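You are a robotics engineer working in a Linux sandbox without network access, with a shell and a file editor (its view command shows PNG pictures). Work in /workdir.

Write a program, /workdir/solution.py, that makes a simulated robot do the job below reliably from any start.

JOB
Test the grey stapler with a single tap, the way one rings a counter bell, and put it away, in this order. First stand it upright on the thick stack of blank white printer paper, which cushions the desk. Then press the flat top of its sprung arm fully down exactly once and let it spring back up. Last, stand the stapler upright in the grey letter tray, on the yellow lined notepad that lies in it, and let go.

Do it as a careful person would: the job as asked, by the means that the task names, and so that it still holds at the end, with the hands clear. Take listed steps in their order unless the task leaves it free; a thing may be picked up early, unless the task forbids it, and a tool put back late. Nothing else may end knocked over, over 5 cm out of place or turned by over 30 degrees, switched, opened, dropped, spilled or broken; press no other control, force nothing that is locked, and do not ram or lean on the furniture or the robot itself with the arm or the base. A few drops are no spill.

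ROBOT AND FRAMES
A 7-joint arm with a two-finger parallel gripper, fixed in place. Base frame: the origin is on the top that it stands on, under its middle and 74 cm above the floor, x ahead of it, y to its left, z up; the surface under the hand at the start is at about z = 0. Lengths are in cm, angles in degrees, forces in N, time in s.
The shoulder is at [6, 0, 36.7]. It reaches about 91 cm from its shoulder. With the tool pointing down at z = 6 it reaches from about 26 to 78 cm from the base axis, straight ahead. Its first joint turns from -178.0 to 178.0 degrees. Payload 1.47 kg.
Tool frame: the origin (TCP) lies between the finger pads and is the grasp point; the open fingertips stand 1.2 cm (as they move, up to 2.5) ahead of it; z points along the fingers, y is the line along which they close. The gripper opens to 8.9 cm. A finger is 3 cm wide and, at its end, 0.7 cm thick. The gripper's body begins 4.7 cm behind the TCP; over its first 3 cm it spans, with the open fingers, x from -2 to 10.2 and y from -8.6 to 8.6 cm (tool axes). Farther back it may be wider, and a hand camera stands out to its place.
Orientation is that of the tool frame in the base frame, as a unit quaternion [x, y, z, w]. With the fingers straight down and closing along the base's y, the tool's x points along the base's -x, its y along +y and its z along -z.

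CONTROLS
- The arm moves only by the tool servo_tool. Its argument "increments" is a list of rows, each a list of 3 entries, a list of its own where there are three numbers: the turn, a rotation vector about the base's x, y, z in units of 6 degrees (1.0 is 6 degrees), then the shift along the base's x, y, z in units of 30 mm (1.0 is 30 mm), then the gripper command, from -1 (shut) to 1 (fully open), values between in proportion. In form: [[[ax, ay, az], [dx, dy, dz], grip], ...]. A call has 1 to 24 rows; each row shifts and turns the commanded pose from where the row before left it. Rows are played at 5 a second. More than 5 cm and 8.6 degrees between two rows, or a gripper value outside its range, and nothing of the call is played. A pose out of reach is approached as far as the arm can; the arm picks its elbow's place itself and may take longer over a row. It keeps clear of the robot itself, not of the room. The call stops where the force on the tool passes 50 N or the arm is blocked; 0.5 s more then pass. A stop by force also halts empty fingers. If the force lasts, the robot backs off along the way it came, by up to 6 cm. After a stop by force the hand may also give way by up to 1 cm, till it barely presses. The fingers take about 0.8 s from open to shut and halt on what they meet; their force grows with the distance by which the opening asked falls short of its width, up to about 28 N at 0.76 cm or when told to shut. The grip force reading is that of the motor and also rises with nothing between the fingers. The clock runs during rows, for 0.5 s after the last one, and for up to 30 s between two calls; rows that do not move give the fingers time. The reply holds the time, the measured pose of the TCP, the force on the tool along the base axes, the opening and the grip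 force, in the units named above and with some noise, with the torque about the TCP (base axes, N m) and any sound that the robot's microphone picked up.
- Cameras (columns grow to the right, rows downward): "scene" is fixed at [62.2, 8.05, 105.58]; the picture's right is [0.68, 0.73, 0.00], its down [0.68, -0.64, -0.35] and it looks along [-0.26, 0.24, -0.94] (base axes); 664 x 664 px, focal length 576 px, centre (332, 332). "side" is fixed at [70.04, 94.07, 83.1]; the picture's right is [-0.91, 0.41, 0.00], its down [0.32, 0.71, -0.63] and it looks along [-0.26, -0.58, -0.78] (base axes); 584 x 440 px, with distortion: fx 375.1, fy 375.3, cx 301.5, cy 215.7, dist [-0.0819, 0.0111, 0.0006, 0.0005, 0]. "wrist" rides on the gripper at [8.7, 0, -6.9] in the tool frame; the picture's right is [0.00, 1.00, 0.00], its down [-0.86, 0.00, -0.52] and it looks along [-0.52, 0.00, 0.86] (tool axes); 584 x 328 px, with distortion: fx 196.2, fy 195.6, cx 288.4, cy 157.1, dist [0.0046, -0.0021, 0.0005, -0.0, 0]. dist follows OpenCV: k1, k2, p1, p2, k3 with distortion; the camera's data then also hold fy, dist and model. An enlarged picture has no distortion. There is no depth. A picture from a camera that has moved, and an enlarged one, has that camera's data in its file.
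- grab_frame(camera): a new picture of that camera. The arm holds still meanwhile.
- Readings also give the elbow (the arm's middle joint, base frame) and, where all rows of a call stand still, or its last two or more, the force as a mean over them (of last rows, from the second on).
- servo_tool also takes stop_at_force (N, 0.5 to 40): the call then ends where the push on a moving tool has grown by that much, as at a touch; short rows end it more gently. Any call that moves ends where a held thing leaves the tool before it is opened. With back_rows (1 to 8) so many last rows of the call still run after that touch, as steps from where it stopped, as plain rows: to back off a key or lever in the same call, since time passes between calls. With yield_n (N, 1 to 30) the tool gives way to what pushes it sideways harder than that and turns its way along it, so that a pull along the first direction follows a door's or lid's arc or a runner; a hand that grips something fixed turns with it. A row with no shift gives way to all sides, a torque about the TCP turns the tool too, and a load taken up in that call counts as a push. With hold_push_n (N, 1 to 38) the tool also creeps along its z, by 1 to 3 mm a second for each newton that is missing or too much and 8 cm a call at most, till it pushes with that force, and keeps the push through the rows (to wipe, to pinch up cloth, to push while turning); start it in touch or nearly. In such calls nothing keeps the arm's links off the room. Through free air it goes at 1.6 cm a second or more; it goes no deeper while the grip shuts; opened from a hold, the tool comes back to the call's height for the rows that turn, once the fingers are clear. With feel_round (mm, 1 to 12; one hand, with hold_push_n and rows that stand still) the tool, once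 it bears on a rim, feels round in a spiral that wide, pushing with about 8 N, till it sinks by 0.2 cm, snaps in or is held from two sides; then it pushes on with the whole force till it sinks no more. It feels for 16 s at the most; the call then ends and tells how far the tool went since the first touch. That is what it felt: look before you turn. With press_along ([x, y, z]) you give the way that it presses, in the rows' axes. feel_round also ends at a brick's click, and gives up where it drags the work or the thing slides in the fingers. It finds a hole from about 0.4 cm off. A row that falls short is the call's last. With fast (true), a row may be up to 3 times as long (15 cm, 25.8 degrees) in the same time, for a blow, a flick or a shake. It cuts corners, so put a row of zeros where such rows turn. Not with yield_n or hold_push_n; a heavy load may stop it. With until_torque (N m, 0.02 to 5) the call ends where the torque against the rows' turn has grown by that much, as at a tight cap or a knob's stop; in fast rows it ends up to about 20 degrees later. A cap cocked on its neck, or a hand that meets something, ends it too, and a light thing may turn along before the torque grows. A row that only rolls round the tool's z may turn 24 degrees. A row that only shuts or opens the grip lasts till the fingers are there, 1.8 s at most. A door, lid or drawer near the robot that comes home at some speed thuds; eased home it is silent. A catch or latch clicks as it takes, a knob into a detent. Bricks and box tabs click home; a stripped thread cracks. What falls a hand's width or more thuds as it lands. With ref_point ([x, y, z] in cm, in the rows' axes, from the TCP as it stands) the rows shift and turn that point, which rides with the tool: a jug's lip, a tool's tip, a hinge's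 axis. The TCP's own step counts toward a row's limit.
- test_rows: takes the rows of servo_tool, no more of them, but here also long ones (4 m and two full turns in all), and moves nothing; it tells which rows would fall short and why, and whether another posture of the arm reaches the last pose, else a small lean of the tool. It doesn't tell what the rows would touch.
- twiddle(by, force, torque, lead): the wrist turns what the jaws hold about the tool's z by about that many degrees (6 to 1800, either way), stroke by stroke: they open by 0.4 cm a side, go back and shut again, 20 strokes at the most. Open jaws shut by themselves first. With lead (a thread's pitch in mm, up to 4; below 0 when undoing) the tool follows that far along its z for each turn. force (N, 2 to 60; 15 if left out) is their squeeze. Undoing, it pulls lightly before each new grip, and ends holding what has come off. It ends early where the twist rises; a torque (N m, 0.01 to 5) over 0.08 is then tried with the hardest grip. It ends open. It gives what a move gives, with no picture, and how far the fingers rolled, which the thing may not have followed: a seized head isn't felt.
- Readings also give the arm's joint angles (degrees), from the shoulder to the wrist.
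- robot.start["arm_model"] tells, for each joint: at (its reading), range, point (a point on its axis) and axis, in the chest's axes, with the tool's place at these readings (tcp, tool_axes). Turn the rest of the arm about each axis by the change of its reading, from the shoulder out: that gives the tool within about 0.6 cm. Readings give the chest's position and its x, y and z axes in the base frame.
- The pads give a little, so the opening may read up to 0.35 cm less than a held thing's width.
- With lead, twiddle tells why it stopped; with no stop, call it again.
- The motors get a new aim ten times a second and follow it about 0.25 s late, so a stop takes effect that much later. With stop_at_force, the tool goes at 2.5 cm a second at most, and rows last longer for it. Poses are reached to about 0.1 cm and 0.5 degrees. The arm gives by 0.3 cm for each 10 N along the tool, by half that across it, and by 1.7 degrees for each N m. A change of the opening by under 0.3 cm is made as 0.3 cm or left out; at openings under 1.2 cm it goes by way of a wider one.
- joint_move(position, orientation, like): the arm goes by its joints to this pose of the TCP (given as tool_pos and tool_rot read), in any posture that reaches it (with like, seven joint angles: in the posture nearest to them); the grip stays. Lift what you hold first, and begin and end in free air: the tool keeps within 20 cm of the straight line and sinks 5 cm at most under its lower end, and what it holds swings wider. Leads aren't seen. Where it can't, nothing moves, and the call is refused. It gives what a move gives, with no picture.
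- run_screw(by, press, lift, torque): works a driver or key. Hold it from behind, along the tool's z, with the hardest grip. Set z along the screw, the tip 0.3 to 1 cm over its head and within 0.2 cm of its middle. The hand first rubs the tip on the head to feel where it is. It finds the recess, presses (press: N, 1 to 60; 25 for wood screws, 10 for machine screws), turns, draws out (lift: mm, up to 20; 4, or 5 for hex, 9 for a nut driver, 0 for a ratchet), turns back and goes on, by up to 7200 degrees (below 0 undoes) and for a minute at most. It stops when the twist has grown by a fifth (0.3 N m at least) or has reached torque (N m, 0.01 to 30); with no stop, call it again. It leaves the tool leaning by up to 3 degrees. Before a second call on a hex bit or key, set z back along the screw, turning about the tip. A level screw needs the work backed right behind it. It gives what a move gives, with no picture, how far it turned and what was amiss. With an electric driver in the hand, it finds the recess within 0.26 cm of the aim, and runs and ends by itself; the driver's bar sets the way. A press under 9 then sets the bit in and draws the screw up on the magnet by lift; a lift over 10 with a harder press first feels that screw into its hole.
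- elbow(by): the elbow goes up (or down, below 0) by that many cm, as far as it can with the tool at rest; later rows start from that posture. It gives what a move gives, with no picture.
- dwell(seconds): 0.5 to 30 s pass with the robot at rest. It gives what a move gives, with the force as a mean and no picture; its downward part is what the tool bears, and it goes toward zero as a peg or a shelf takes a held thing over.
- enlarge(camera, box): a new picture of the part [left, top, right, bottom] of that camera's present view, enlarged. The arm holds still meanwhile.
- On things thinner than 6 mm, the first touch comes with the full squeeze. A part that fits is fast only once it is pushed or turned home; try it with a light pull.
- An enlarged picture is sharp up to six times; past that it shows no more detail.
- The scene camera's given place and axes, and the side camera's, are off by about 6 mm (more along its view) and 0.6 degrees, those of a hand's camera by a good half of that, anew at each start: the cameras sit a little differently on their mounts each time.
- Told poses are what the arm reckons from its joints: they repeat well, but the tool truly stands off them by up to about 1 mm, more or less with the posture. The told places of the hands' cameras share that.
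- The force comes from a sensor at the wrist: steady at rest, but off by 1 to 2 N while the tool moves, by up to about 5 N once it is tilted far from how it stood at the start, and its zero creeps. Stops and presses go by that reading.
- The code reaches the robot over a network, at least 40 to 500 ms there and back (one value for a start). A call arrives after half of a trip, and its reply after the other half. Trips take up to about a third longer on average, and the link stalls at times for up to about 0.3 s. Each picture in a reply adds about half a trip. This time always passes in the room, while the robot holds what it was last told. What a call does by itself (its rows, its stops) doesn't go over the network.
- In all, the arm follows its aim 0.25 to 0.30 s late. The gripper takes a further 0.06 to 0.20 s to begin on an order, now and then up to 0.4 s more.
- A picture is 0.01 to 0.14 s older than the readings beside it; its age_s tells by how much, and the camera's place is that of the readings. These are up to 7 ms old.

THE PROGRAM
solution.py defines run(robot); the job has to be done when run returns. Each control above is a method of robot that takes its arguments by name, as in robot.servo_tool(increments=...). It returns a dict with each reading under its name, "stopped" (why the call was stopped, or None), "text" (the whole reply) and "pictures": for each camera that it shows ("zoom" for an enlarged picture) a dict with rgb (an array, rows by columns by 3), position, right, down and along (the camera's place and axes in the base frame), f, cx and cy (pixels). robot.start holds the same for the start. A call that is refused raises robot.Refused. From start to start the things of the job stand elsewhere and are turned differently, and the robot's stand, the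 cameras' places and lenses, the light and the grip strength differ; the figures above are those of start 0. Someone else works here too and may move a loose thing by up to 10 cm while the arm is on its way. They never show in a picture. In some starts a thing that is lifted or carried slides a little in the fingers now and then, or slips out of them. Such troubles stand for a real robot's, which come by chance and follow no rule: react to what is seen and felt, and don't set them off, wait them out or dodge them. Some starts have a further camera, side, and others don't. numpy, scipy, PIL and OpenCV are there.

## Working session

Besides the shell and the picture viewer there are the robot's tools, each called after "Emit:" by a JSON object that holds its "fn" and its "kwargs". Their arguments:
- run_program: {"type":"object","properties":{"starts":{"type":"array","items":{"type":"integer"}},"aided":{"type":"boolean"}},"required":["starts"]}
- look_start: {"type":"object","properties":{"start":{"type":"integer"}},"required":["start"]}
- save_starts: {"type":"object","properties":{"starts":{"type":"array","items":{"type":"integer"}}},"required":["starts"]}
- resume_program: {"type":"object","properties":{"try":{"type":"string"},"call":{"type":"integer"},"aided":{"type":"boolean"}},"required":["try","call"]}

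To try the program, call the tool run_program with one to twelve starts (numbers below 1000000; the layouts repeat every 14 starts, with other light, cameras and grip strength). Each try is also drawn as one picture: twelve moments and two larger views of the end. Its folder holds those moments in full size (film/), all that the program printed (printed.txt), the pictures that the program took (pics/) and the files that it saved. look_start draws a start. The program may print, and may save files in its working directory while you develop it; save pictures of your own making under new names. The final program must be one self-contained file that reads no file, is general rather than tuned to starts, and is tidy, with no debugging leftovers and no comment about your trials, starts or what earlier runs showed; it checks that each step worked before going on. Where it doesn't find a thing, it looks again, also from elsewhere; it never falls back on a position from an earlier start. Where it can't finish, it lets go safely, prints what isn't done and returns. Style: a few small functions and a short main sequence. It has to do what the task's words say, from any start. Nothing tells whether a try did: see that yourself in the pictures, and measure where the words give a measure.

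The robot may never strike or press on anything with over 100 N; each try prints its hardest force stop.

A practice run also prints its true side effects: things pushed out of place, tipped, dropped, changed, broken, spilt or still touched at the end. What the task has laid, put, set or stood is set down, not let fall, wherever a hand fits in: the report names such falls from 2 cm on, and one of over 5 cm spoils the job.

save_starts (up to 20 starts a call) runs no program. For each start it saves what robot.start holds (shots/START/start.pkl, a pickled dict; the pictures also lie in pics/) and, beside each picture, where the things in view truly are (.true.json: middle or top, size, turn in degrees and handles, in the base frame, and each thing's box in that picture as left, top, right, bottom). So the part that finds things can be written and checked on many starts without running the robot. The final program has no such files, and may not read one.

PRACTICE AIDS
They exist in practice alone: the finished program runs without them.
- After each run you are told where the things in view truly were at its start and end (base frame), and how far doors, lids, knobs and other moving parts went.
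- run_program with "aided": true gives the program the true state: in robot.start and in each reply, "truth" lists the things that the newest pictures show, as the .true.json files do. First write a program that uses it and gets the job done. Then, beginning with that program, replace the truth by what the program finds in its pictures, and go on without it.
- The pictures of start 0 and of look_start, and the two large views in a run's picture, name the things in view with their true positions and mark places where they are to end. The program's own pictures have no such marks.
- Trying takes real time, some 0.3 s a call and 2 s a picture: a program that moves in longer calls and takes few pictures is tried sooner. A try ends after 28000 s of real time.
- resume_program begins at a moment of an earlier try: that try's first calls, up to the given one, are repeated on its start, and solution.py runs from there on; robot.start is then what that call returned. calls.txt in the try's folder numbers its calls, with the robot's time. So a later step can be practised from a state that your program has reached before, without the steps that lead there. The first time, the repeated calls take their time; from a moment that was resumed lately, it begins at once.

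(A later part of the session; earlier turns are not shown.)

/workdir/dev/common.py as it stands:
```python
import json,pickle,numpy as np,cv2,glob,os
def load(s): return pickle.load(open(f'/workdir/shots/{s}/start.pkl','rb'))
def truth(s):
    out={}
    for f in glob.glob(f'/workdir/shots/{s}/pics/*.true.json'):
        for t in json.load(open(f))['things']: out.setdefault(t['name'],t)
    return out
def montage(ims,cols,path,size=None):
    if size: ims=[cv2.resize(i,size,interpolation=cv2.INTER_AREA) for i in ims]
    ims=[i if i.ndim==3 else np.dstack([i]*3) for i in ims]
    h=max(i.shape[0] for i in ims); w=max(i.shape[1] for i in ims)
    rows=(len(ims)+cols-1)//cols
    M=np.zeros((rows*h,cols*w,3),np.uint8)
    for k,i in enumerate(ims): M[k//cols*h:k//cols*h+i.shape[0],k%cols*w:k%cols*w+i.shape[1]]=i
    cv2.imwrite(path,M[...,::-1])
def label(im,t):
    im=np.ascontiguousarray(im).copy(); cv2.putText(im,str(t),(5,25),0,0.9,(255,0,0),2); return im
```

View /workdir/dev/m1.png

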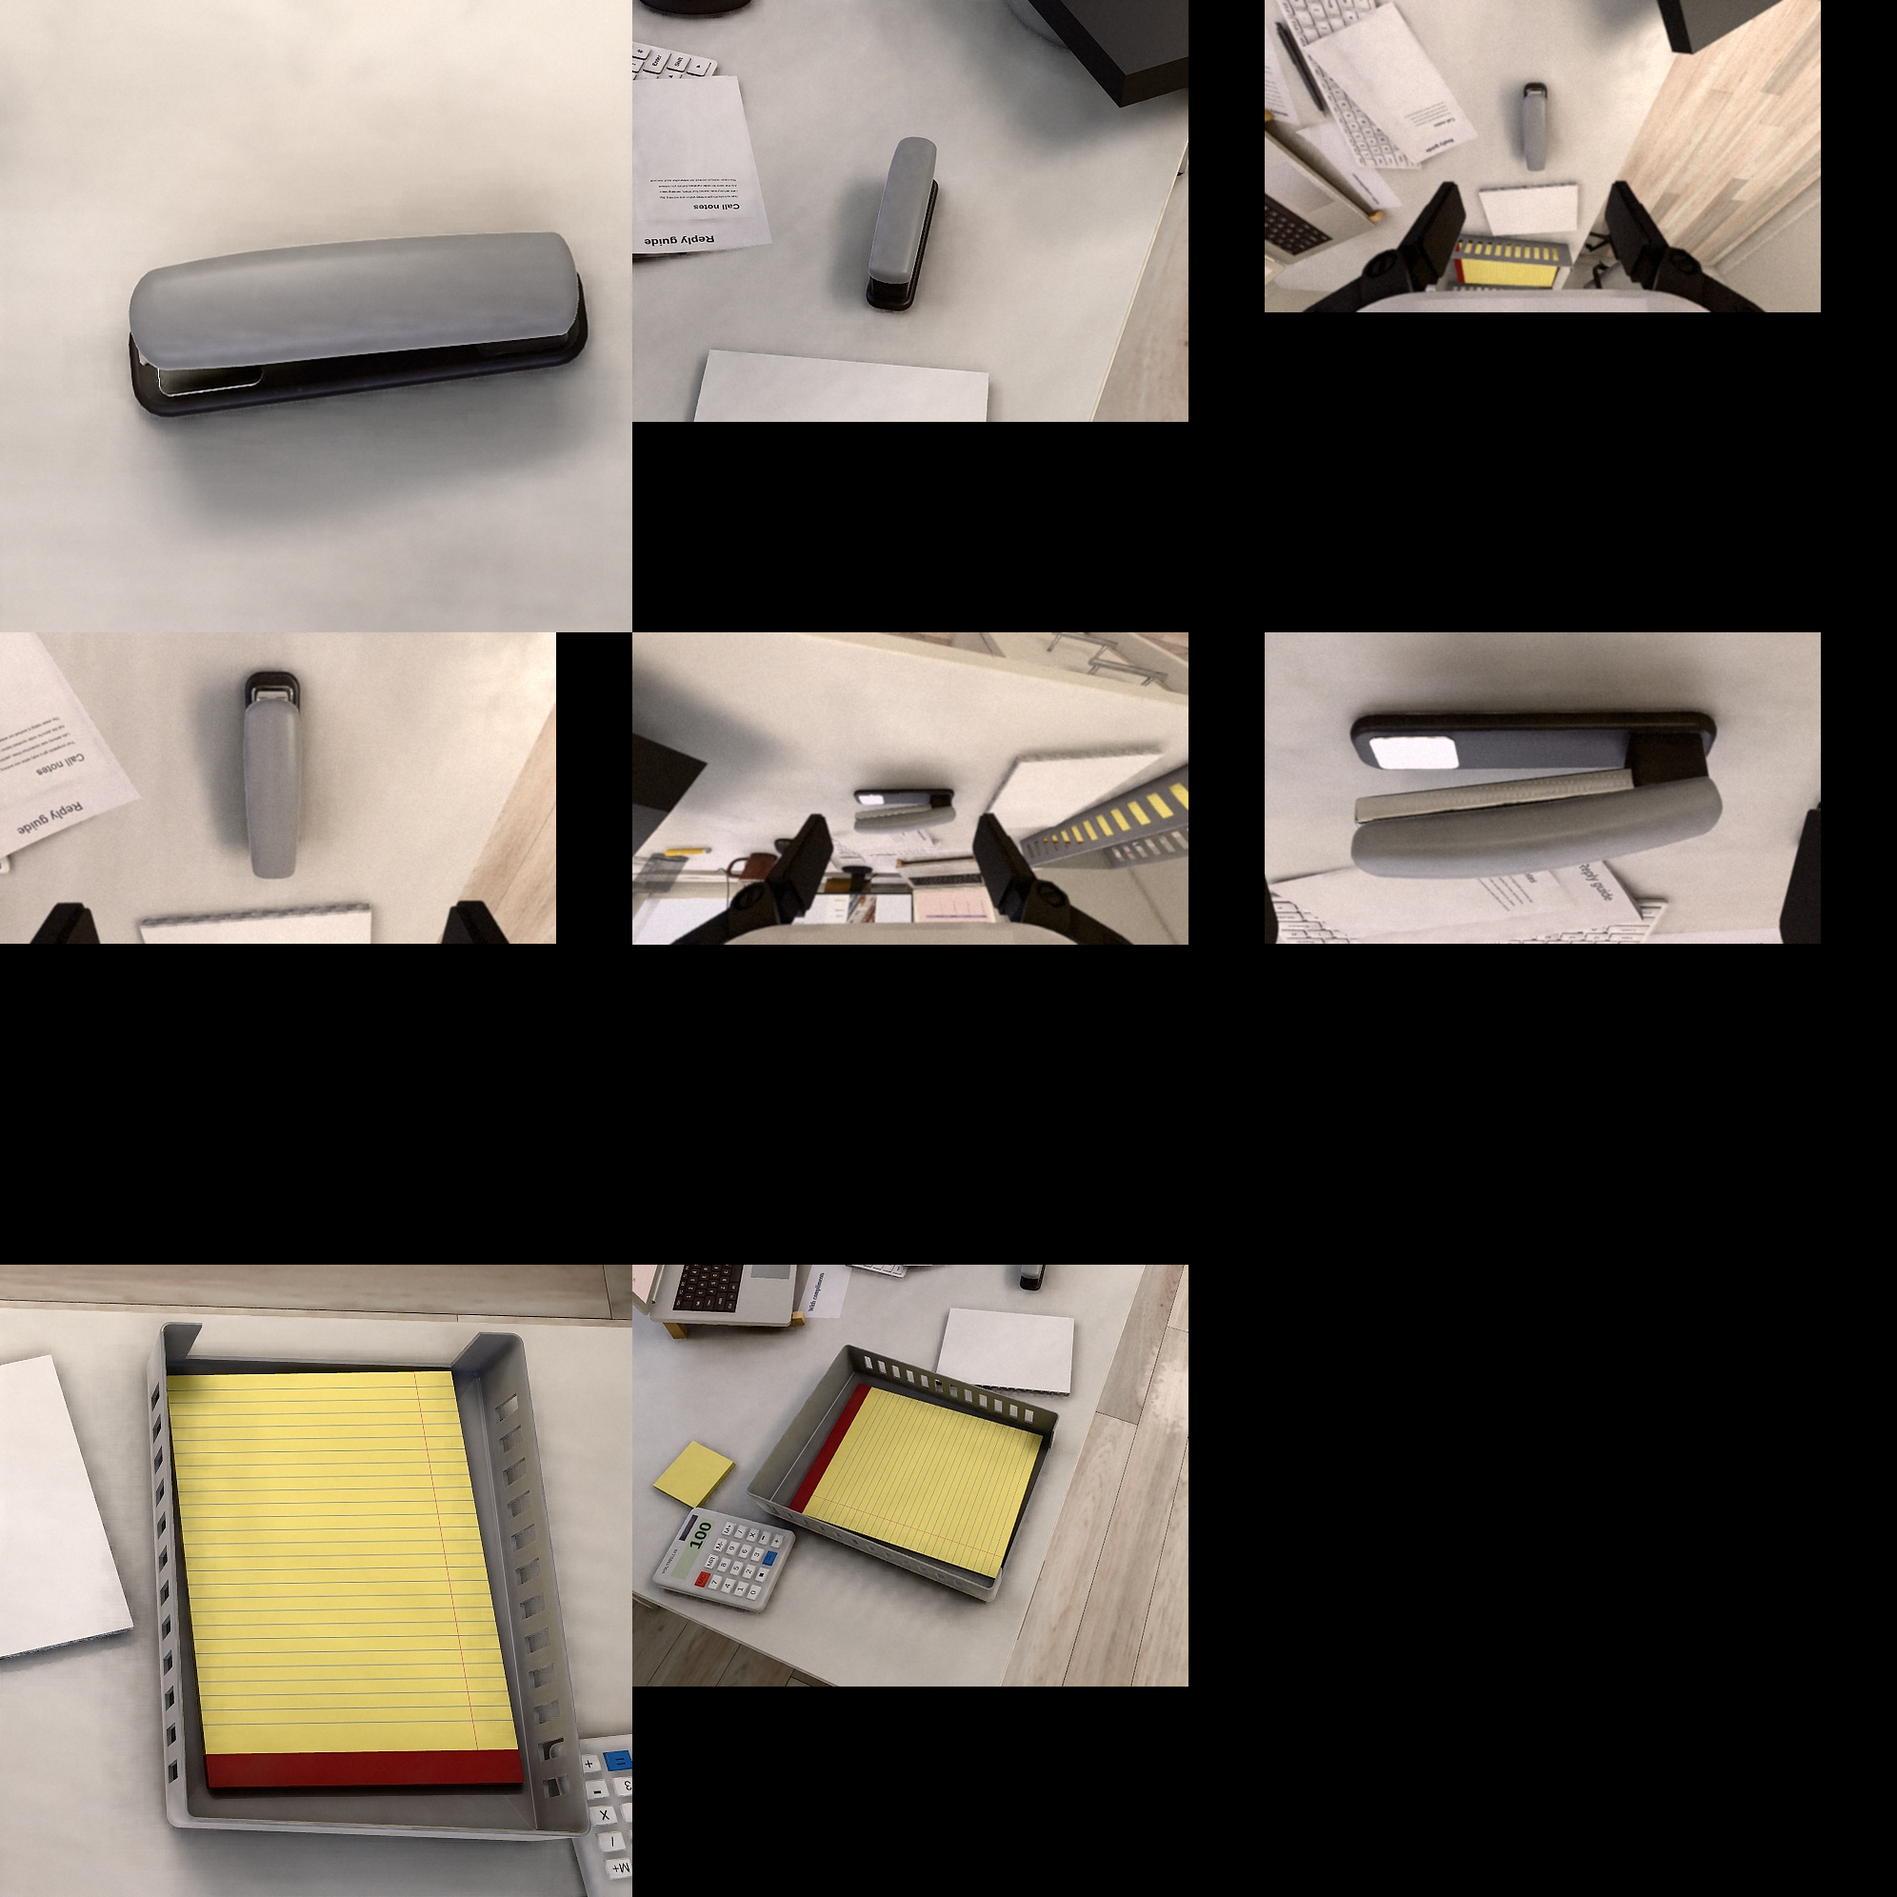

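```bash
cd /workdir/dev; cat >> common.py <<'E'
def readpic(path):
    d=json.load(open(path+'.json')); d={k:(np.array(v) if isinstance(v,list) else v) for k,v in d.items()}
    d['rgb']=np.ascontiguousarray(cv2.imread(path+'.png')[...,::-1]); return d
def proj(p,P):
    d=np.asarray(P,float)-p['position']; z=d@p['along']
    x=(d@p['right'])/z;y=(d@p['down'])/z
    if 'dist' in p:
        k1,k2,p1,p2,k3=p['dist'];r2=x*x+y*y;g=1+k1*r2+k2*r2*r2
        x,y=x*g+2*p1*x*y+p2*(r2+2*x*x),y*g+p1*(r2+2*y*y)+2*p2*x*y
    return np.stack([p['cx']+p['f']*x-.5,p['cy']+p.get('fy',p['f'])*y-.5],-1)
def rect(p,o,ex,ey,xr,yr,s,grid=1):
    xs=np.arange(xr[0],xr[1],1/s);ys=np.arange(yr[1],yr[0],-1/s)
    X,Y=np.meshgrid(xs,ys);P=np.array(o)+X[...,None]*np.array(ex)+Y[...,None]*np.array(ey)
    u=proj(p,P).astype(np.float32);im=cv2.remap(p['rgb'],u[...,0],u[...,1],cv2.INTER_CUBIC)
    if grid:
        ov=im.copy()
        for x in range(xr[0],xr[1],grid):
            cv2.line(ov,(int((x-xr[0])*s),0),(int((x-xr[0])*s),9999),(255,0,0),1);cv2.putText(ov,str(x),(int((x-xr[0])*s)+2,12),0,.4,(0,0,255))
        for y in range(yr[0],yr[1],grid):
            cv2.line(ov,(0,int((yr[1]-y)*s)),(9999,int((yr[1]-y)*s)),(255,0,0),1);cv2.putText(ov,str(y),(2,int((yr[1]-y)*s)-2),0,.4,(0,0,255))
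        im=cv2.addWeighted(im,.6,ov,.4,0)
    return im
E
python3 - <<'E'
from common import *
R='../runs/002_start0/pics/'
a=np.radians(55);h=np.array([np.cos(a),np.sin(a),0]);n=np.array([-h[1],h[0],0]);c=np.array([33.6,22.4,0]);z=np.array([0,0,1.])
ims=[rect(readpic(R+'009_zoom'),c+n*1.8,h,z,(-9,9),(-1,9),45),
rect(readpic(R+'005_zoom'),c+z*4.1,h-z*0.12,n,(-9,9),(-5,5),45),
rect(readpic(R+'001_zoom'),c+z*4.1,h-z*0.12,n,(-9,9),(-5,5),45),
rect(readpic(R+'002_zoom'),c+z*4.1,h-z*0.12,n,(-9,9),(-5,5),45)]
montage(ims,2,'m1.png')
print(readpic(R+'009_zoom')['position'])
E
```

```text
[13.32 36.63 14.3 ]
```

View /workdir/dev/m1.png

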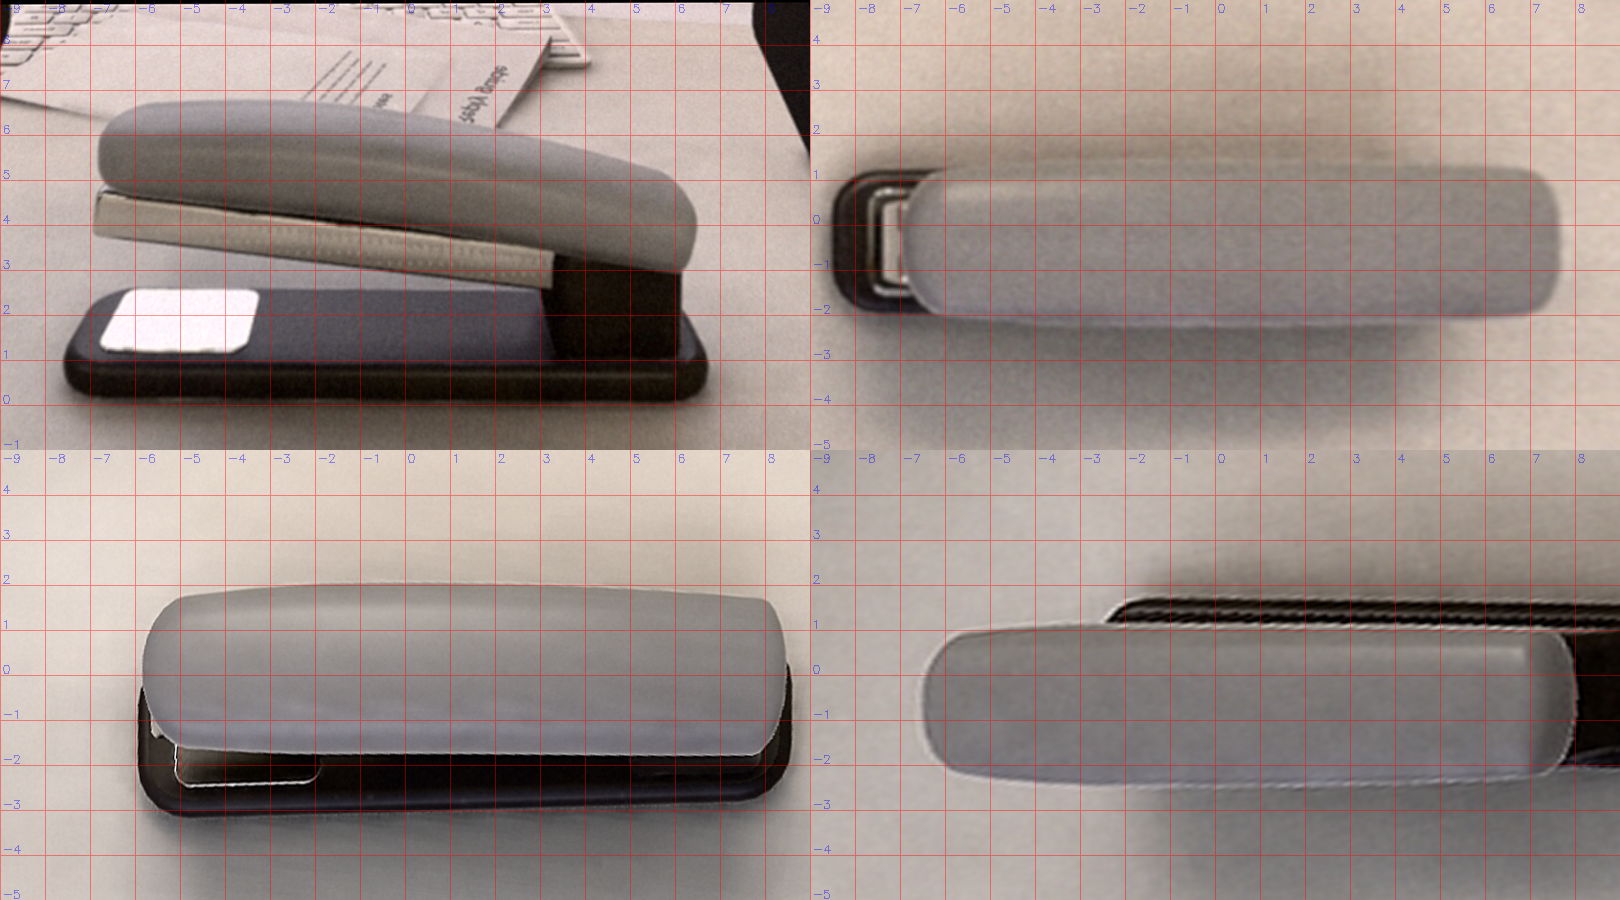

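```bash
cd /workdir; cat > solution.py <<'E'
import numpy as np, pickle
from scipy.spatial.transform import Rotation as Rot
def frame(yaw,tilt=0):
    # tool x (camera side) toward heading yaw, fingers lean toward it
    return Rot.from_euler('z',yaw,degrees=True)*Rot.from_euler('y',-tilt,degrees=True)*Rot.from_euler('x',180,degrees=True)
def hv(y): return np.array([np.cos(np.radians(y)),np.sin(np.radians(y)),0])
class A:
    def __init__(s,r): s.r=r;s.st=r.start
    def go(s,pos,R,grip,step=3,tag='',**k):
        p0=np.array(s.st['tool_pos']);R0=Rot.from_quat(s.st['tool_rot'])
        if R is None: R=R0
        if pos is None: pos=p0
        dp=np.array(pos)-p0; dr=(R*R0.inv()).as_rotvec(degrees=True)
        n=int(max(1,np.ceil(np.linalg.norm(dp)/step),np.ceil(np.linalg.norm(dr)/8)))
        rows=[[list(dr/n/6),list(dp/n/3),grip]]*n
        for i in range(0,n,24):
            s.st=s.r.servo_tool(increments=rows[i:i+24],**k)
            if s.st['stopped']: break
        s.show(tag)
    def show(s,tag):
        t=s.st;print(tag,t['time'],t['tool_pos'],'F',t['contact_force'],'T',t['ft_torque'],'gap',t['finger_gap'],t['finger_force'],t['joint angles'],t['stopped'],[ (k,t[k]) for k in t if 'sound' in k or 'mean' in k or 'heard' in k])
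    def tr(s,cam='scene'):
        r=s.r.grab_frame(camera=cam);T={t['name']:t for t in r['truth']}
        print('   ',{k:T['stapler'][k] for k in ('centre','yaw','tilt')} if 'stapler' in T else None,T.get('stapler arm',{}).get('now'));return T
def run(robot):
    a=A(robot);st=robot.start
    T={t['name']:t for t in st['truth']}
    c=np.array(T['stapler']['centre'])*[1,1,0];yaw=T['stapler']['yaw']
    Z=np.array([0,0,1.])
    a.go(c+Z*25,frame(-90),1)
    a.go(c+Z*20,frame(yaw),1,tag='hover')
    a.tr('wrist')
    a.go(c+Z*4.2,frame(yaw),1,tag='down',stop_at_force=4)
    a.tr('wrist')
    a.go(None,None,-1,tag='shut')
    a.st=robot.dwell(seconds=.5);a.show('dw');print(a.st['text'])
    a.tr('wrist')
    a.go(c+Z*9,frame(yaw),-1,tag='lift')
    a.st=robot.dwell(seconds=.5);a.show('dw')
    a.tr('wrist')
    p=np.array(T['printer paper stack']['centre'])*[1,1,0]+Z*1.2
    yaw=-30
    a.go(p+Z*7,frame(yaw),-1,tag='carry')
    a.tr()
    a.go(p+Z*3,frame(yaw),-1,step=.2,tag='set',stop_at_force=2)
    a.st=robot.dwell(seconds=.5);a.show('dw')
    a.tr()
    a.go(None,None,1,tag='open')
    a.go(p+Z*12,None,1,tag='up')
    a.go(p+Z*12,None,-1,tag='up')
    T=a.tr()
    h=np.array(T['stapler arm']['handles'][0]);print(h)
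    a.go(h+Z*3.2,frame(yaw),-1,tag='over')
    for i in range(13):
        a.st=robot.servo_tool(increments=[[[0,0,0],[0,0,-.25/3],-1]]+[[[0,0,0],[0,0,0],-1]]*3);a.show('press')
        if i%3==0: a.tr('side')
        if abs(a.st['contact_force'][2])>35: break
    print(a.st['text'])
    a.tr('side')
    a.go(h+Z*10,frame(yaw),-1,tag='over')
    a.tr('side')
    a.go(h+Z*22,frame(yaw),1,tag='over')
    a.go([60,47,16],frame(40,30),1,tag='tray')
    a.tr('side');a.tr('scene');a.tr('wrist')
E
```

```text
(no output)
```

Emit:
{"fn": "run_program", "kwargs": {"starts": [0], "aided": true}}

```text
start 0: the program ran to its end; ended at 73 s after 53 calls; force stops 0; side effects: none; picture: runs/003_start0/film.png
truly, at the start (base frame, cm): stapler middle [33.6, 22.4, 1.6], turned 55.0 degrees; printer paper stack middle [46.8, 39.2, 0.6], turned -120.0 degrees; stapler arm middle [33.7, 22.5, 4.1], turned to -0.0 degrees (shut 0.0, open 9.0); letter tray top [67.2, 53.0, 0.4], turned -135.0 degrees
truly, at the end (base frame, cm): stapler middle [33.6, 22.4, 1.6], turned 55.0 degrees; printer paper stack middle [46.8, 39.2, 0.6], turned -120.0 degrees; stapler arm middle [33.7, 22.5, 4.1], turned to -0.0 degrees (shut 0.0, open 9.0); letter tray top [67.2, 53.0, 0.4], turned -135.0 degrees; booklet middle [47.8, 6.3, 0.7], its own corners [[38.5, -2.3, 0.3], [39.3, -2.5, 0.5], [44.0, 17.9, 0.1], [43.3, 18.1, 0.0]], 52% lying open; control key middle [57.4, 14.8, 0.6], slid to -0.0 (shut 0.0, open 0.1); note sheet middle [47.4, 4.7, 0.9], its own corners [[38.6, -1.7, 0.3], [51.5, -5.4, 1.2], [56.3, 11.1, 1.2], [43.3, 14.8, 0.1]], 100% lying open; letter z key middle [56.3, 10.5, 0.7], slid to -0.0 (shut 0.0, open 0.1); left shift key middle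 [58.3, 12.9, 0.7], slid to -0.0 (shut 0.0, open 0.1); letter s key middle [57.1, 8.5, 0.8], slid to -0.0 (shut 0.0, open 0.1); letter a key middle [58.4, 10.0, 0.8], slid to -0.0 (shut 0.0, open 0.1); letter d key middle [55.9, 7.1, 0.8], slid to -0.0 (shut 0.0, open 0.1); caps lock key middle [60.0, 12.0, 0.8], slid to -0.0 (shut 0.0, open 0.1); letter f key middle [54.7, 5.6, 0.8], slid to -0.0 (shut 0.0, open 0.1); letter w key middle [58.9, 7.7, 0.9], slid to -0.0 (shut 0.0, open 0.1); letter q key middle [60.1, 9.2, 0.9], slid to -0.0 (shut 0.0, open 0.1)
truly, parts that move: stapler arm turns from 0 (shut) to 9 (open) degrees: -0 at the start, -0 to -0 on the way, -0 at the end; control key slides from 0 (shut) to 1 (open) mm: -0 at the start, -0 to -0 on the way, -0 at the end; letter z key slides from 0 (shut) to 1 (open) mm: -0 at the start, -0 to -0 on the way, -0 at the end; left shift key slides from 0 (shut) to 1 (open) mm: -0 at the start, -0 to -0 on the way, -0 at the end; letter f key slides from 0 (shut) to 1 (open) mm: -0 at the start, -0 to -0 on the way, -0 at the end; letter d key slides from 0 (shut) to 1 (open) mm: -0 at the start, -0 to -0 on the way, -0 at the end; letter s key slides from 0 (shut) to 1 (open) mm: -0 at the start, -0 to -0 on the way, -0 at the end; letter a key slides from 0 (shut) to 1 (open) mm: -0 at the start, -0 to -0 on the way, -0 at the end
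 0.36, 0.38])]
    {'centre': [33.6, 22.4, 1.6], 'yaw': 55.0, 'tilt': 0} -0.0
press 61.2 [33.86, 28.98, 12.78] F [-0.4, 0.4, 0.8] T [-0.03, -0.06, 0.02] gap 0.0 21.1 [152.5, -93.0, -86.4, 126.9, -85.3, 104.5, -175.3] None [('mean force', [-0.21, 0.35, 0.6])]
press 63.4 [33.85, 28.81, 12.76] F [-0.4, 0.2, 0.5] T [-0.02, -0.06, 0.02] gap 0.0 20.8 [152.2, -93.0, -86.4, 127.1, -85.3, 104.5, -175.4] None [('mean force', [-0.17, 0.25, 0.59])]
press 64.8 [33.88, 28.83, 12.53] F [0.2, -0.1, 0.2] T [0.03, 0.03, 0.0] gap 0.0 20.8 [152.3, -94.0, -86.3, 127.0, -86.1, 105.2, -175.3] None [('mean force', [0.17, -0.09, 0.27])]
    {'centre': [33.6, 22.4, 1.6], 'yaw': 55.0, 'tilt': 0} -0.0
press 66.3 [33.88, 28.83, 12.18] F [-0.5, 0.2, 0.4] T [-0.01, -0.06, 0.02] gap 0.0 20.9 [152.3, -94.1, -86.8, 127.0, -86.5, 104.9, -175.4] None [('mean force', [-0.21, 0.26, 0.4])]
press 67.8 [33.91, 28.81, 12.01] F [-0.3, 0.1, 0.4] T [0.0, -0.04, 0.02] gap 0.0 21.4 [152.3, -95.1, -86.7, 127.1, -87.2, 105.5, -175.4] None [('mean force', [-0.15, 0.05, 0.54])]
press 69.2 [33.84, 28.89, 11.76] F [-0.1, 0.3, 0.4] T [-0.04, -0.02, 0.01] gap 0.0 21.6 [152.4, -96.9, -86.3, 127.1, -88.5, 106.9, -175.3] None [('mean force', [-0.15, 0.21, 0.26])]
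    {'centre': [33.6, 22.4, 1.6], 'yaw': 55.0, 'tilt': 0} -0.0
time: 69.2
tool_pos: [33.84, 28.89, 11.76]
tool_rot: [0.736, -0.67, 0.041, 0.085]
contact_force: [-0.1, 0.3, 0.4]
mean force: [-0.15, 0.21, 0.26]
ft_torque: [-0.04, -0.02, 0.01]
finger_gap: 0.0
finger_force: 21.6
joint angles: [152.4, -96.9, -86.3, 127.1, -88.5, 106.9, -175.3]
elbow: [34.22, -8.8, 33.5]
joints allow a turn about the tool's z of: [350.0, 0.0]
chest position: [0.01, -0.01, 36.71]
chest axes: [[1.0, 0.0, 0.0], [0.0, 1.0, 0.0], [0.0, 0.0, 1.0]]
    {'centre': [33.6, 22.4, 1.6], 'yaw': 55.0, 'tilt': 0} -0.0
over 70.2 [33.84, 28.88, 11.76] F [-0.3, 0.4, 0.3] T [-0.06, -0.04, 0.02] gap 0.0 21.2 [152.4, -96.9, -86.3, 127.1, -88.5, 106.9, -175.3] None []
    {'centre': [33.6, 22.4, 1.6], 'yaw': 55.0, 'tilt': 0} -0.0
over 71.7 [33.85, 28.68, 11.73] F [-0.2, 0.3, 0.5] T [-0.03, -0.02, 0.02] gap 8.88 0.0 [152.0, -96.8, -86.4, 127.4, -88.4, 106.8, -175.4] None []
tray 72.5 [33.84, 28.68, 11.73] F [0.0, 0.1, 0.4] T [0.0, 0.01, 0.01] gap 8.88 0.0 [152.0, -96.8, -86.4, 127.4, -88.4, 106.8, -175.4] None []
    {'centre': [33.6, 22.4, 1.6], 'yaw': 55.0, 'tilt': 0} -0.0
    {'centre': [33.6, 22.4, 1.6], 'yaw': 55.0, 'tilt': 0} -0.0
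    {'centre': [33.6, 22.4, 1.6], 'yaw': 55.0, 'tilt': 0} -0.0
```

```bash
cd /workdir/runs/003_start0; head -20 printed.txt | cut -c1-330
```

```text
 3.8 [33.68, 22.35, 25.09] F [0.1, -0.3, 0.5] T [0.03, 0.02, -0.01] gap 8.88 0.1 [133.2, -90.6, -66.8, 139.4, -72.6, 105.5, -175.1] None []
hover 5.7 [33.55, 22.41, 24.92] F [0.1, -0.4, 0.3] T [0.06, 0.02, 0.01] gap 8.88 0.1 [147.1, -115.9, -56.5, 138.4, -84.0, 131.0, -175.2] None []
    {'centre': [33.6, 22.4, 1.6], 'yaw': 55.0, 'tilt': 0} -0.0
down 6.6 [33.41, 22.41, 24.91] F [0.1, -0.1, 0.2] T [0.03, 0.02, 0.01] gap 8.88 0.1 [147.4, -115.6, -56.6, 138.1, -83.5, 131.2, -175.4] None []
    {'centre': [33.6, 22.4, 1.6], 'yaw': 55.0, 'tilt': 0} -0.0
shut 8.3 [33.42, 22.41, 24.91] F [0.0, -0.4, 0.1] T [0.07, 0.01, 0.01] gap 0.0 23.1 [147.4, -115.7, -56.6, 138.1, -83.5, 131.1, -175.4] None [('mean force', [0.02, -0.3, 0.12])]
dw 9.4 [33.42, 22.41, 24.91] F [0.0, -0.2, 0.0] T [0.04, 0.01, 0.01] gap 0.0 23.5 [147.4, -115.7, -56.6, 138.1, -83.5, 131.1, -175.4] None [('mean force', [0.0, -0.31, 0.15])]
time: 9.4
tool_pos: [33.42, 22.41, 24.91]
tool_rot: [0.741, -0.672, 0.0, 0.004]
contact_force: [0.0, -0.2, 0.0]
mean force: [0.0, -0.31, 0.15]
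ft_torque: [0.04, 0.01, 0.01]
finger_gap: 0.0
finger_force: 23.5
joint angles: [147.4, -115.7, -56.6, 138.1, -83.5, 131.1, -175.4]
elbow: [31.7, -11.19, 26.6]
chest position: [0.01, -0.01, 36.71]
chest axes: [[1.0, 0.0, 0.0], [0.0, 1.0, 0.0], [0.0, 0.0, 1.0]]
    {'centre': [33.6, 22.4, 1.6], 'yaw': 55.0, 'tilt': 0} -0.0
```

```bash
cd /workdir; python3 - <<'E'
s=open('solution.py').read()
a=s.index('    def go(s,');b=s.index('    def show')
s=s[:a]+'''    def go(s,pos,R,grip,step=3,tag='',**k):
        p0=np.array(s.st['tool_pos']);R0=Rot.from_quat(s.st['tool_rot'])
        M=R0.as_matrix();b=np.degrees(np.arctan2(p0[1],p0[0]-6));y0=np.degrees(np.arctan2(M[1,0],M[0,0]));t0=np.degrees(np.arcsin(M[2,0]))
        g=b-s.st['joint angles'][6];y0=g+(y0-g+180)%360-180
        if R is None: R=(y0,t0)
        if pos is None: pos=p0
        dp=np.array(pos)-p0
        n=int(max(1,np.ceil(np.linalg.norm(dp)/step),np.ceil(np.hypot(R[0]-y0,R[1]-t0)/7.5)))
        rows=[];Rp=R0
        for i in range(1,n+1):
            Rn=frame_(y0+(R[0]-y0)*i/n,t0+(R[1]-t0)*i/n)
            rows.append([list((Rn*Rp.inv()).as_rotvec(degrees=True)/6),list(dp/n/3),grip]);Rp=Rn
        for i in range(0,n,24):
            s.st=s.r.servo_tool(increments=rows[i:i+24],**k)
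            if s.st['stopped']: break
        s.show(tag)
'''+s[b:]
s=s.replace('def frame(','def frame(y,t=0): return (y,t)\ndef frame_(').replace("    a.go(c+Z*25,frame(-90),1)\n","")
open('solution.py','w').write(s)
E
```

```text
(no output)
```

Emit:
{"fn": "run_program", "kwargs": {"starts": [0], "aided": true}}

```text
start 0: the program ran to its end; ended at 57 s after 46 calls; force stops 0; side effects: none; picture: runs/004_start0/film.png
truly, at the start (base frame, cm): stapler middle [33.6, 22.4, 1.6], turned 55.0 degrees; printer paper stack middle [46.8, 39.2, 0.6], turned -120.0 degrees; stapler arm middle [33.7, 22.5, 4.1], turned to -0.0 degrees (shut 0.0, open 9.0); letter tray top [67.2, 53.0, 0.4], turned -135.0 degrees
truly, at the end (base frame, cm): stapler middle [47.2, 39.4, 2.8], turned -31.0 degrees; printer paper stack middle [46.9, 39.2, 0.6], turned -120.0 degrees; stapler arm middle [47.3, 39.3, 5.3], turned to -0.0 degrees (shut 0.0, open 9.0); letter tray top [67.2, 53.0, 0.4], turned -135.0 degrees; letter tray middle [67.2, 53.0, 3.3], turned -135.0 degrees; notepad middle [66.5, 53.8, 0.8], turned -132.0 degrees; control key middle [57.4, 14.8, 0.6], slid to -0.0 (shut 0.0, open 0.1); calculator middle [93.0, 54.8, 1.0], turned -127.0 degrees; left shift key middle [58.3, 12.9, 0.7], slid to -0.0 (shut 0.0, open 0.1); caps lock key middle [60.0, 12.0, 0.8], slid to -0.0 (shut 0.0, open 0.1); sticky notes middle [95.5, 41.0, 0.5], turned -140.0 degrees; tab key middle [61.6, 11.0, 0.9], slid to -0.0 (shut 0.0, open 0.1); letter z key middle [56.3, 10.5, 0.7], slid to -0.0 (shut 0.0, open 0.1); grave key middle [63.4, 10.1, 1.0], slid to -0.0 (shut 0.0, open 0.1); letter a key middle [58.4, 10.0, 0.8], slid to -0.0 (shut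 0.0, open 0.1); letter q key middle [60.1, 9.2, 0.9], slid to -0.0 (shut 0.0, open 0.1)
truly, parts that move: stapler arm turns from 0 (shut) to 9 (open) degrees: -0 at the start, -0 to 9 on the way, -0 at the end; control key slides from 0 (shut) to 1 (open) mm: -0 at the start, -0 to -0 on the way, -0 at the end; letter z key slides from 0 (shut) to 1 (open) mm: -0 at the start, -0 to -0 on the way, -0 at the end; left shift key slides from 0 (shut) to 1 (open) mm: -0 at the start, -0 to -0 on the way, -0 at the end; letter f key slides from 0 (shut) to 1 (open) mm: -0 at the start, -0 to -0 on the way, -0 at the end; letter d key slides from 0 (shut) to 1 (open) mm: -0 at the start, -0 to -0 on the way, -0 at the end; letter s key slides from 0 (shut) to 1 (open) mm: -0 at the start, -0 to -0 on the way, -0 at the end; letter a key slides from 0 (shut) to 1 (open) mm: -0 at the start, -0 to -0 on the way, -0 at the end
-2.85, -0.08, 5.05])]
    {'centre': [46.9, 39.3, 2.8], 'yaw': -30.0, 'tilt': 0} 6.6
press 43.2 [43.34, 41.48, 8.3] F [-2.4, 0.2, 5.4] T [0.02, -0.01, -0.01] gap 0.0 21.3 [60.7, 39.0, -13.4, 106.7, 14.0, 35.9, 68.7] None [('mean force', [-2.45, 0.25, 5.39])]
press 44.6 [43.29, 41.49, 8.11] F [-2.7, 0.2, 6.2] T [0.0, -0.01, -0.01] gap 0.0 21.1 [60.6, 39.2, -13.3, 106.6, 14.1, 35.7, 68.7] None [('mean force', [-2.89, 0.17, 6.39]), ('heard', 'thud')]
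press 46.2 [43.33, 41.51, 8.09] F [-5.2, -1.1, 11.7] T [-0.12, -0.04, -0.05] gap 0.0 21.7 [60.7, 39.3, -13.3, 106.6, 14.1, 35.7, 68.8] None [('mean force', [-5.31, -1.43, 11.87])]
    {'centre': [46.9, 39.3, 2.8], 'yaw': -30.0, 'tilt': 0} 9.0
press 47.7 [43.39, 41.53, 8.08] F [-5.8, -3.0, 15.4] T [-0.2, -0.07, -0.09] gap 0.0 22.3 [60.8, 39.4, -13.5, 106.4, 14.0, 35.7, 69.0] None [('mean force', [-6.13, -3.39, 15.85])]
press 49.1 [43.44, 41.58, 8.07] F [-6.7, -4.0, 20.6] T [-0.23, -0.07, -0.12] gap 0.0 22.3 [60.9, 39.5, -13.5, 106.4, 13.9, 35.5, 69.1] None [('mean force', [-7.18, -4.33, 20.75])]
press 50.5 [43.55, 41.66, 8.05] F [-6.8, -4.0, 23.3] T [-0.26, -0.12, -0.12] gap 0.0 21.5 [60.9, 39.6, -13.6, 106.3, 13.9, 35.3, 69.1] None [('mean force', [-7.43, -4.52, 23.6])]
    {'centre': [47.1, 39.4, 2.8], 'yaw': -31.0, 'tilt': 0} 9.0
time: 50.5
tool_pos: [43.55, 41.66, 8.05]
tool_rot: [0.966, -0.26, 0.007, -0.001]
contact_force: [-6.8, -4.0, 23.3]
mean force: [-7.43, -4.52, 23.6]
ft_torque: [-0.26, -0.12, -0.12]
finger_gap: 0.0
finger_force: 21.5
joint angles: [60.9, 39.6, -13.6, 106.3, 13.9, 35.3, 69.1]
elbow: [18.1, 19.2, 56.0]
joints allow a turn about the tool's z of: [130.0, -290.0]
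chest position: [-0.0, -0.02, 36.71]
chest axes: [[1.0, 0.0, 0.0003], [0.0, 1.0, 0.0003], [-0.0003, -0.0003, 1.0]]
    {'centre': [47.1, 39.4, 2.8], 'yaw': -31.0, 'tilt': 0} 9.0
over 52.0 [43.16, 40.94, 15.5] F [0.4, 0.2, 0.0] T [-0.03, 0.06, 0.0] gap 0.0 21.9 [61.4, 29.7, -15.1, 107.7, 11.5, 44.4, 69.9] None []
    {'centre': [47.2, 39.4, 2.8], 'yaw': -31.0, 'tilt': 0} -0.0
over 53.9 [43.48, 41.32, 28.8] F [-0.1, 0.4, 0.2] T [-0.06, -0.01, 0.02] gap 8.88 0.1 [62.2, 19.5, -16.6, 99.2, 6.2, 62.4, 73.4] None []
tray 56.7 [59.98, 47.21, 16.16] F [0.0, 0.2, -0.2] T [-0.03, 0.02, -0.04] gap 8.88 0.2 [40.2, 44.1, 0.8, 94.0, -5.1, 11.8, 5.7] None []
    {'centre': [47.2, 39.4, 2.8], 'yaw': -31.0, 'tilt': 0} -0.0
    {'centre': [47.2, 39.4, 2.8], 'yaw': -31.0, 'tilt': 0} -0.0
    {'centre': [47.2, 39.4, 2.8], 'yaw': -31.0, 'tilt': 0} -0.0
```

```bash
cd /workdir/runs/004_start0; head -52 printed.txt | grep -v '^[a-z_ ]*:' | cut -c1-260 | sed 's/\[[^][]*,[^][]*,[^][]*,[^][]*,[^][]*,[^][]*,[^][]*\]//'; ls pics/*.png | xargs -n1 basename | tr '\n' ' '; cd ../../dev; python3 - <<'E'
from common import *
fs=sorted(glob.glob('../runs/004_start0/pics/*.png'))
w=[f for f in fs if 'wrist' in f][1:]
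sd=[f for f in fs if 'side' in f][-2:]
sc=[f for f in fs if 'scene' in f][-1:]
montage([cv2.imread(f)[...,::-1][:440,:584] if 'scene' not in f else cv2.imread(f)[...,::-1][100:540,80:] for f in w+sd+sc],3,'m1.png')
E
```

```text
hover 4.0 [33.6, 22.46, 19.92] F [0.1, -0.2, 0.3] T [0.02, 0.02, 0.01] gap 8.88 0.1  None []
    {'centre': [33.6, 22.4, 1.6], 'yaw': 55.0, 'tilt': 0} -0.0
down 11.0 [33.6, 22.45, 4.17] F [0.3, -0.2, 0.1] T [0.03, 0.05, 0.0] gap 8.88 0.1  None []
    {'centre': [33.6, 22.4, 1.6], 'yaw': 55.0, 'tilt': 0} -0.0
shut 13.1 [33.59, 22.45, 4.19] F [0.1, 0.2, 0.3] T [-0.05, 0.04, 0.0] gap 3.51 27.5  None []
dw 14.2 [33.59, 22.45, 4.19] F [0.1, 0.2, 0.7] T [-0.05, 0.03, 0.0] gap 3.51 27.6  None [('mean force', [0.14, 0.19, 0.52])]
    {'centre': [33.6, 22.4, 1.6], 'yaw': 55.0, 'tilt': 0} 0.0
lift 16.1 [33.6, 22.39, 9.07] F [0.1, 0.1, -2.3] T [-0.02, 0.03, 0.0] gap 3.51 28.4  None []
dw 17.2 [33.6, 22.38, 9.06] F [0.1, -0.1, -2.2] T [0.0, 0.04, 0.0] gap 3.51 28.1  None [('mean force', [0.06, 0.13, -2.17])]
    {'centre': [33.6, 22.4, 6.5], 'yaw': 55.0, 'tilt': 0} -0.0
carry 21.1 [46.81, 39.19, 8.25] F [-0.4, -0.2, -1.9] T [0.03, -0.04, 0.01] gap 3.51 27.3  None []
    {'centre': [46.8, 39.3, 5.7], 'yaw': -30.0, 'tilt': 1} -0.0
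set 25.2 [46.75, 39.17, 5.41] F [0.1, -0.1, -1.8] T [0.0, 0.06, 0.01] gap 3.51 27.3  stopped in row 17: the force on the tool changed by as much as was asked; the commanded pose now lies on the row's line, as far alo
dw 26.3 [46.78, 39.19, 5.42] F [0.0, -0.1, -2.0] T [0.03, 0.01, 0.0] gap 3.51 27.2  None [('mean force', [0.07, 0.0, -1.95])]
    {'centre': [46.8, 39.3, 2.8], 'yaw': -30.0, 'tilt': 1} -0.0
open 27.8 [46.76, 39.16, 5.4] F [0.0, -0.2, 0.2] T [0.03, 0.0, 0.01] gap 8.84 0.0  None []
up 29.1 [46.81, 39.15, 13.17] F [-0.1, 0.0, 0.2] T [-0.02, 0.01, 0.0] gap 8.84 0.1  None []
up 30.4 [46.83, 39.16, 13.2] F [0.0, 0.1, 0.2] T [-0.02, 0.01, 0.0] gap 0.0 21.7  None []
    {'centre': [46.8, 39.3, 2.8], 'yaw': -30.0, 'tilt': 0} -0.0
[43.4 41.3  6.8]
over 31.6 [43.39, 41.38, 9.99] F [0.2, -0.1, 0.3] T [0.01, 0.03, -0.01] gap 0.0 22.3  None []
press 33.0 [43.39, 41.38, 9.78] F [0.1, 0.0, 0.6] T [0.0, 0.03, 0.01] gap 0.0 21.7  None [('mean force', [0.12, 0.04, 0.34])]
    {'centre': [46.8, 39.3, 2.8], 'yaw': -30.0, 'tilt': 0} -0.0
press 34.5 [43.37, 41.38, 9.49] F [0.0, 0.1, 0.5] T [-0.02, 0.0, 0.01] gap 0.0 21.7  None [('mean force', [0.22, 0.0, 0.29])]
press 36.0 [43.36, 41.4, 9.36] F [-0.6, 0.6, 1.9] T [-0.02, 0.03, 0.01] gap 0.0 21.9  None [('mean force', [-0.74, 0.34, 1.94])]
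press 37.4 [43.39, 41.39, 9.1] F [-1.1, 0.5, 2.9] T [0.01, 0.04, 0.0] gap 0.0 21.3  None [('mean force', [-1.17, 0.5, 2.86])]
    {'centre': [46.8, 39.3, 2.8], 'yaw': -30.0, 'tilt': 0} 2.4
press 38.9 [43.36, 41.4, 8.89] F [-2.0, 0.5, 3.8] T [-0.02, -0.01, 0.0] gap 0.0 22.1  None [('mean force', [-1.93, 0.34, 3.82])]
press 40.3 [43.35, 41.44, 8.64] F [-1.8, -0.6, 4.4] T [0.02, 0.02, -0.02] gap 0.0 21.3  None [('mean force', [-2.03, -0.29, 4.21])]
press 41.7 [43.38, 41.44, 8.49] F [-2.6, -0.1, 5.0] T [-0.01, 0.03, -0.02] gap 0.0 21.8  None [('mean force', [-2.85, -0.08, 5.05])]
    {'centre': [46.9, 39.3, 2.8], 'yaw': -30.0, 'tilt': 0} 6.6
press 43.2 [43.34, 41.48, 8.3] F [-2.4, 0.2, 5.4] T [0.02, -0.01, -0.01] gap 0.0 21.3  None [('mean force', [-2.45, 0.25, 5.39])]
press 44.6 [43.29, 41.49, 8.11] F [-2.7, 0.2, 6.2] T [0.0, -0.01, -0.01] gap 0.0 21.1  None [('mean force', [-2.89, 0.17, 6.39]), ('heard', 'thud')]
press 46.2 [43.33, 41.51, 8.09] F [-5.2, -1.1, 11.7] T [-0.12, -0.04, -0.05] gap 0.0 21.7  None [('mean force', [-5.31, -1.43, 11.87])]
    {'centre': [46.9, 39.3, 2.8], 'yaw': -30.0, 'tilt': 0} 9.0
press 47.7 [43.39, 41.53, 8.08] F [-5.8, -3.0, 15.4] T [-0.2, -0.07, -0.09] gap 0.0 22.3  None [('mean force', [-6.13, -3.39, 15.85])]
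press 49.1 [43.44, 41.58, 8.07] F [-6.7, -4.0, 20.6] T [-0.23, -0.07, -0.12] gap 0.0 22.3  None [('mean force', [-7.18, -4.33, 20.75])]
press 50.5 [43.55, 41.66, 8.05] F [-6.8, -4.0, 23.3] T [-0.26, -0.12, -0.12] gap 0.0 21.5  None [('mean force', [-7.43, -4.52, 23.6])]
    {'centre': [47.1, 39.4, 2.8], 'yaw': -31.0, 'tilt': 0} 9.0
000_scene.png 000_side.png 000_wrist.png 002_wrist.png 005_wrist.png 008_wrist.png 012_wrist.png 014_scene.png 018_scene.png 022_scene.png 025_side.png 030_side.png 035_side.png 039_side.png 044_side.png 045_side.png 047_side.png 051_side.png 052_scene.png 053_wrist.png 
```

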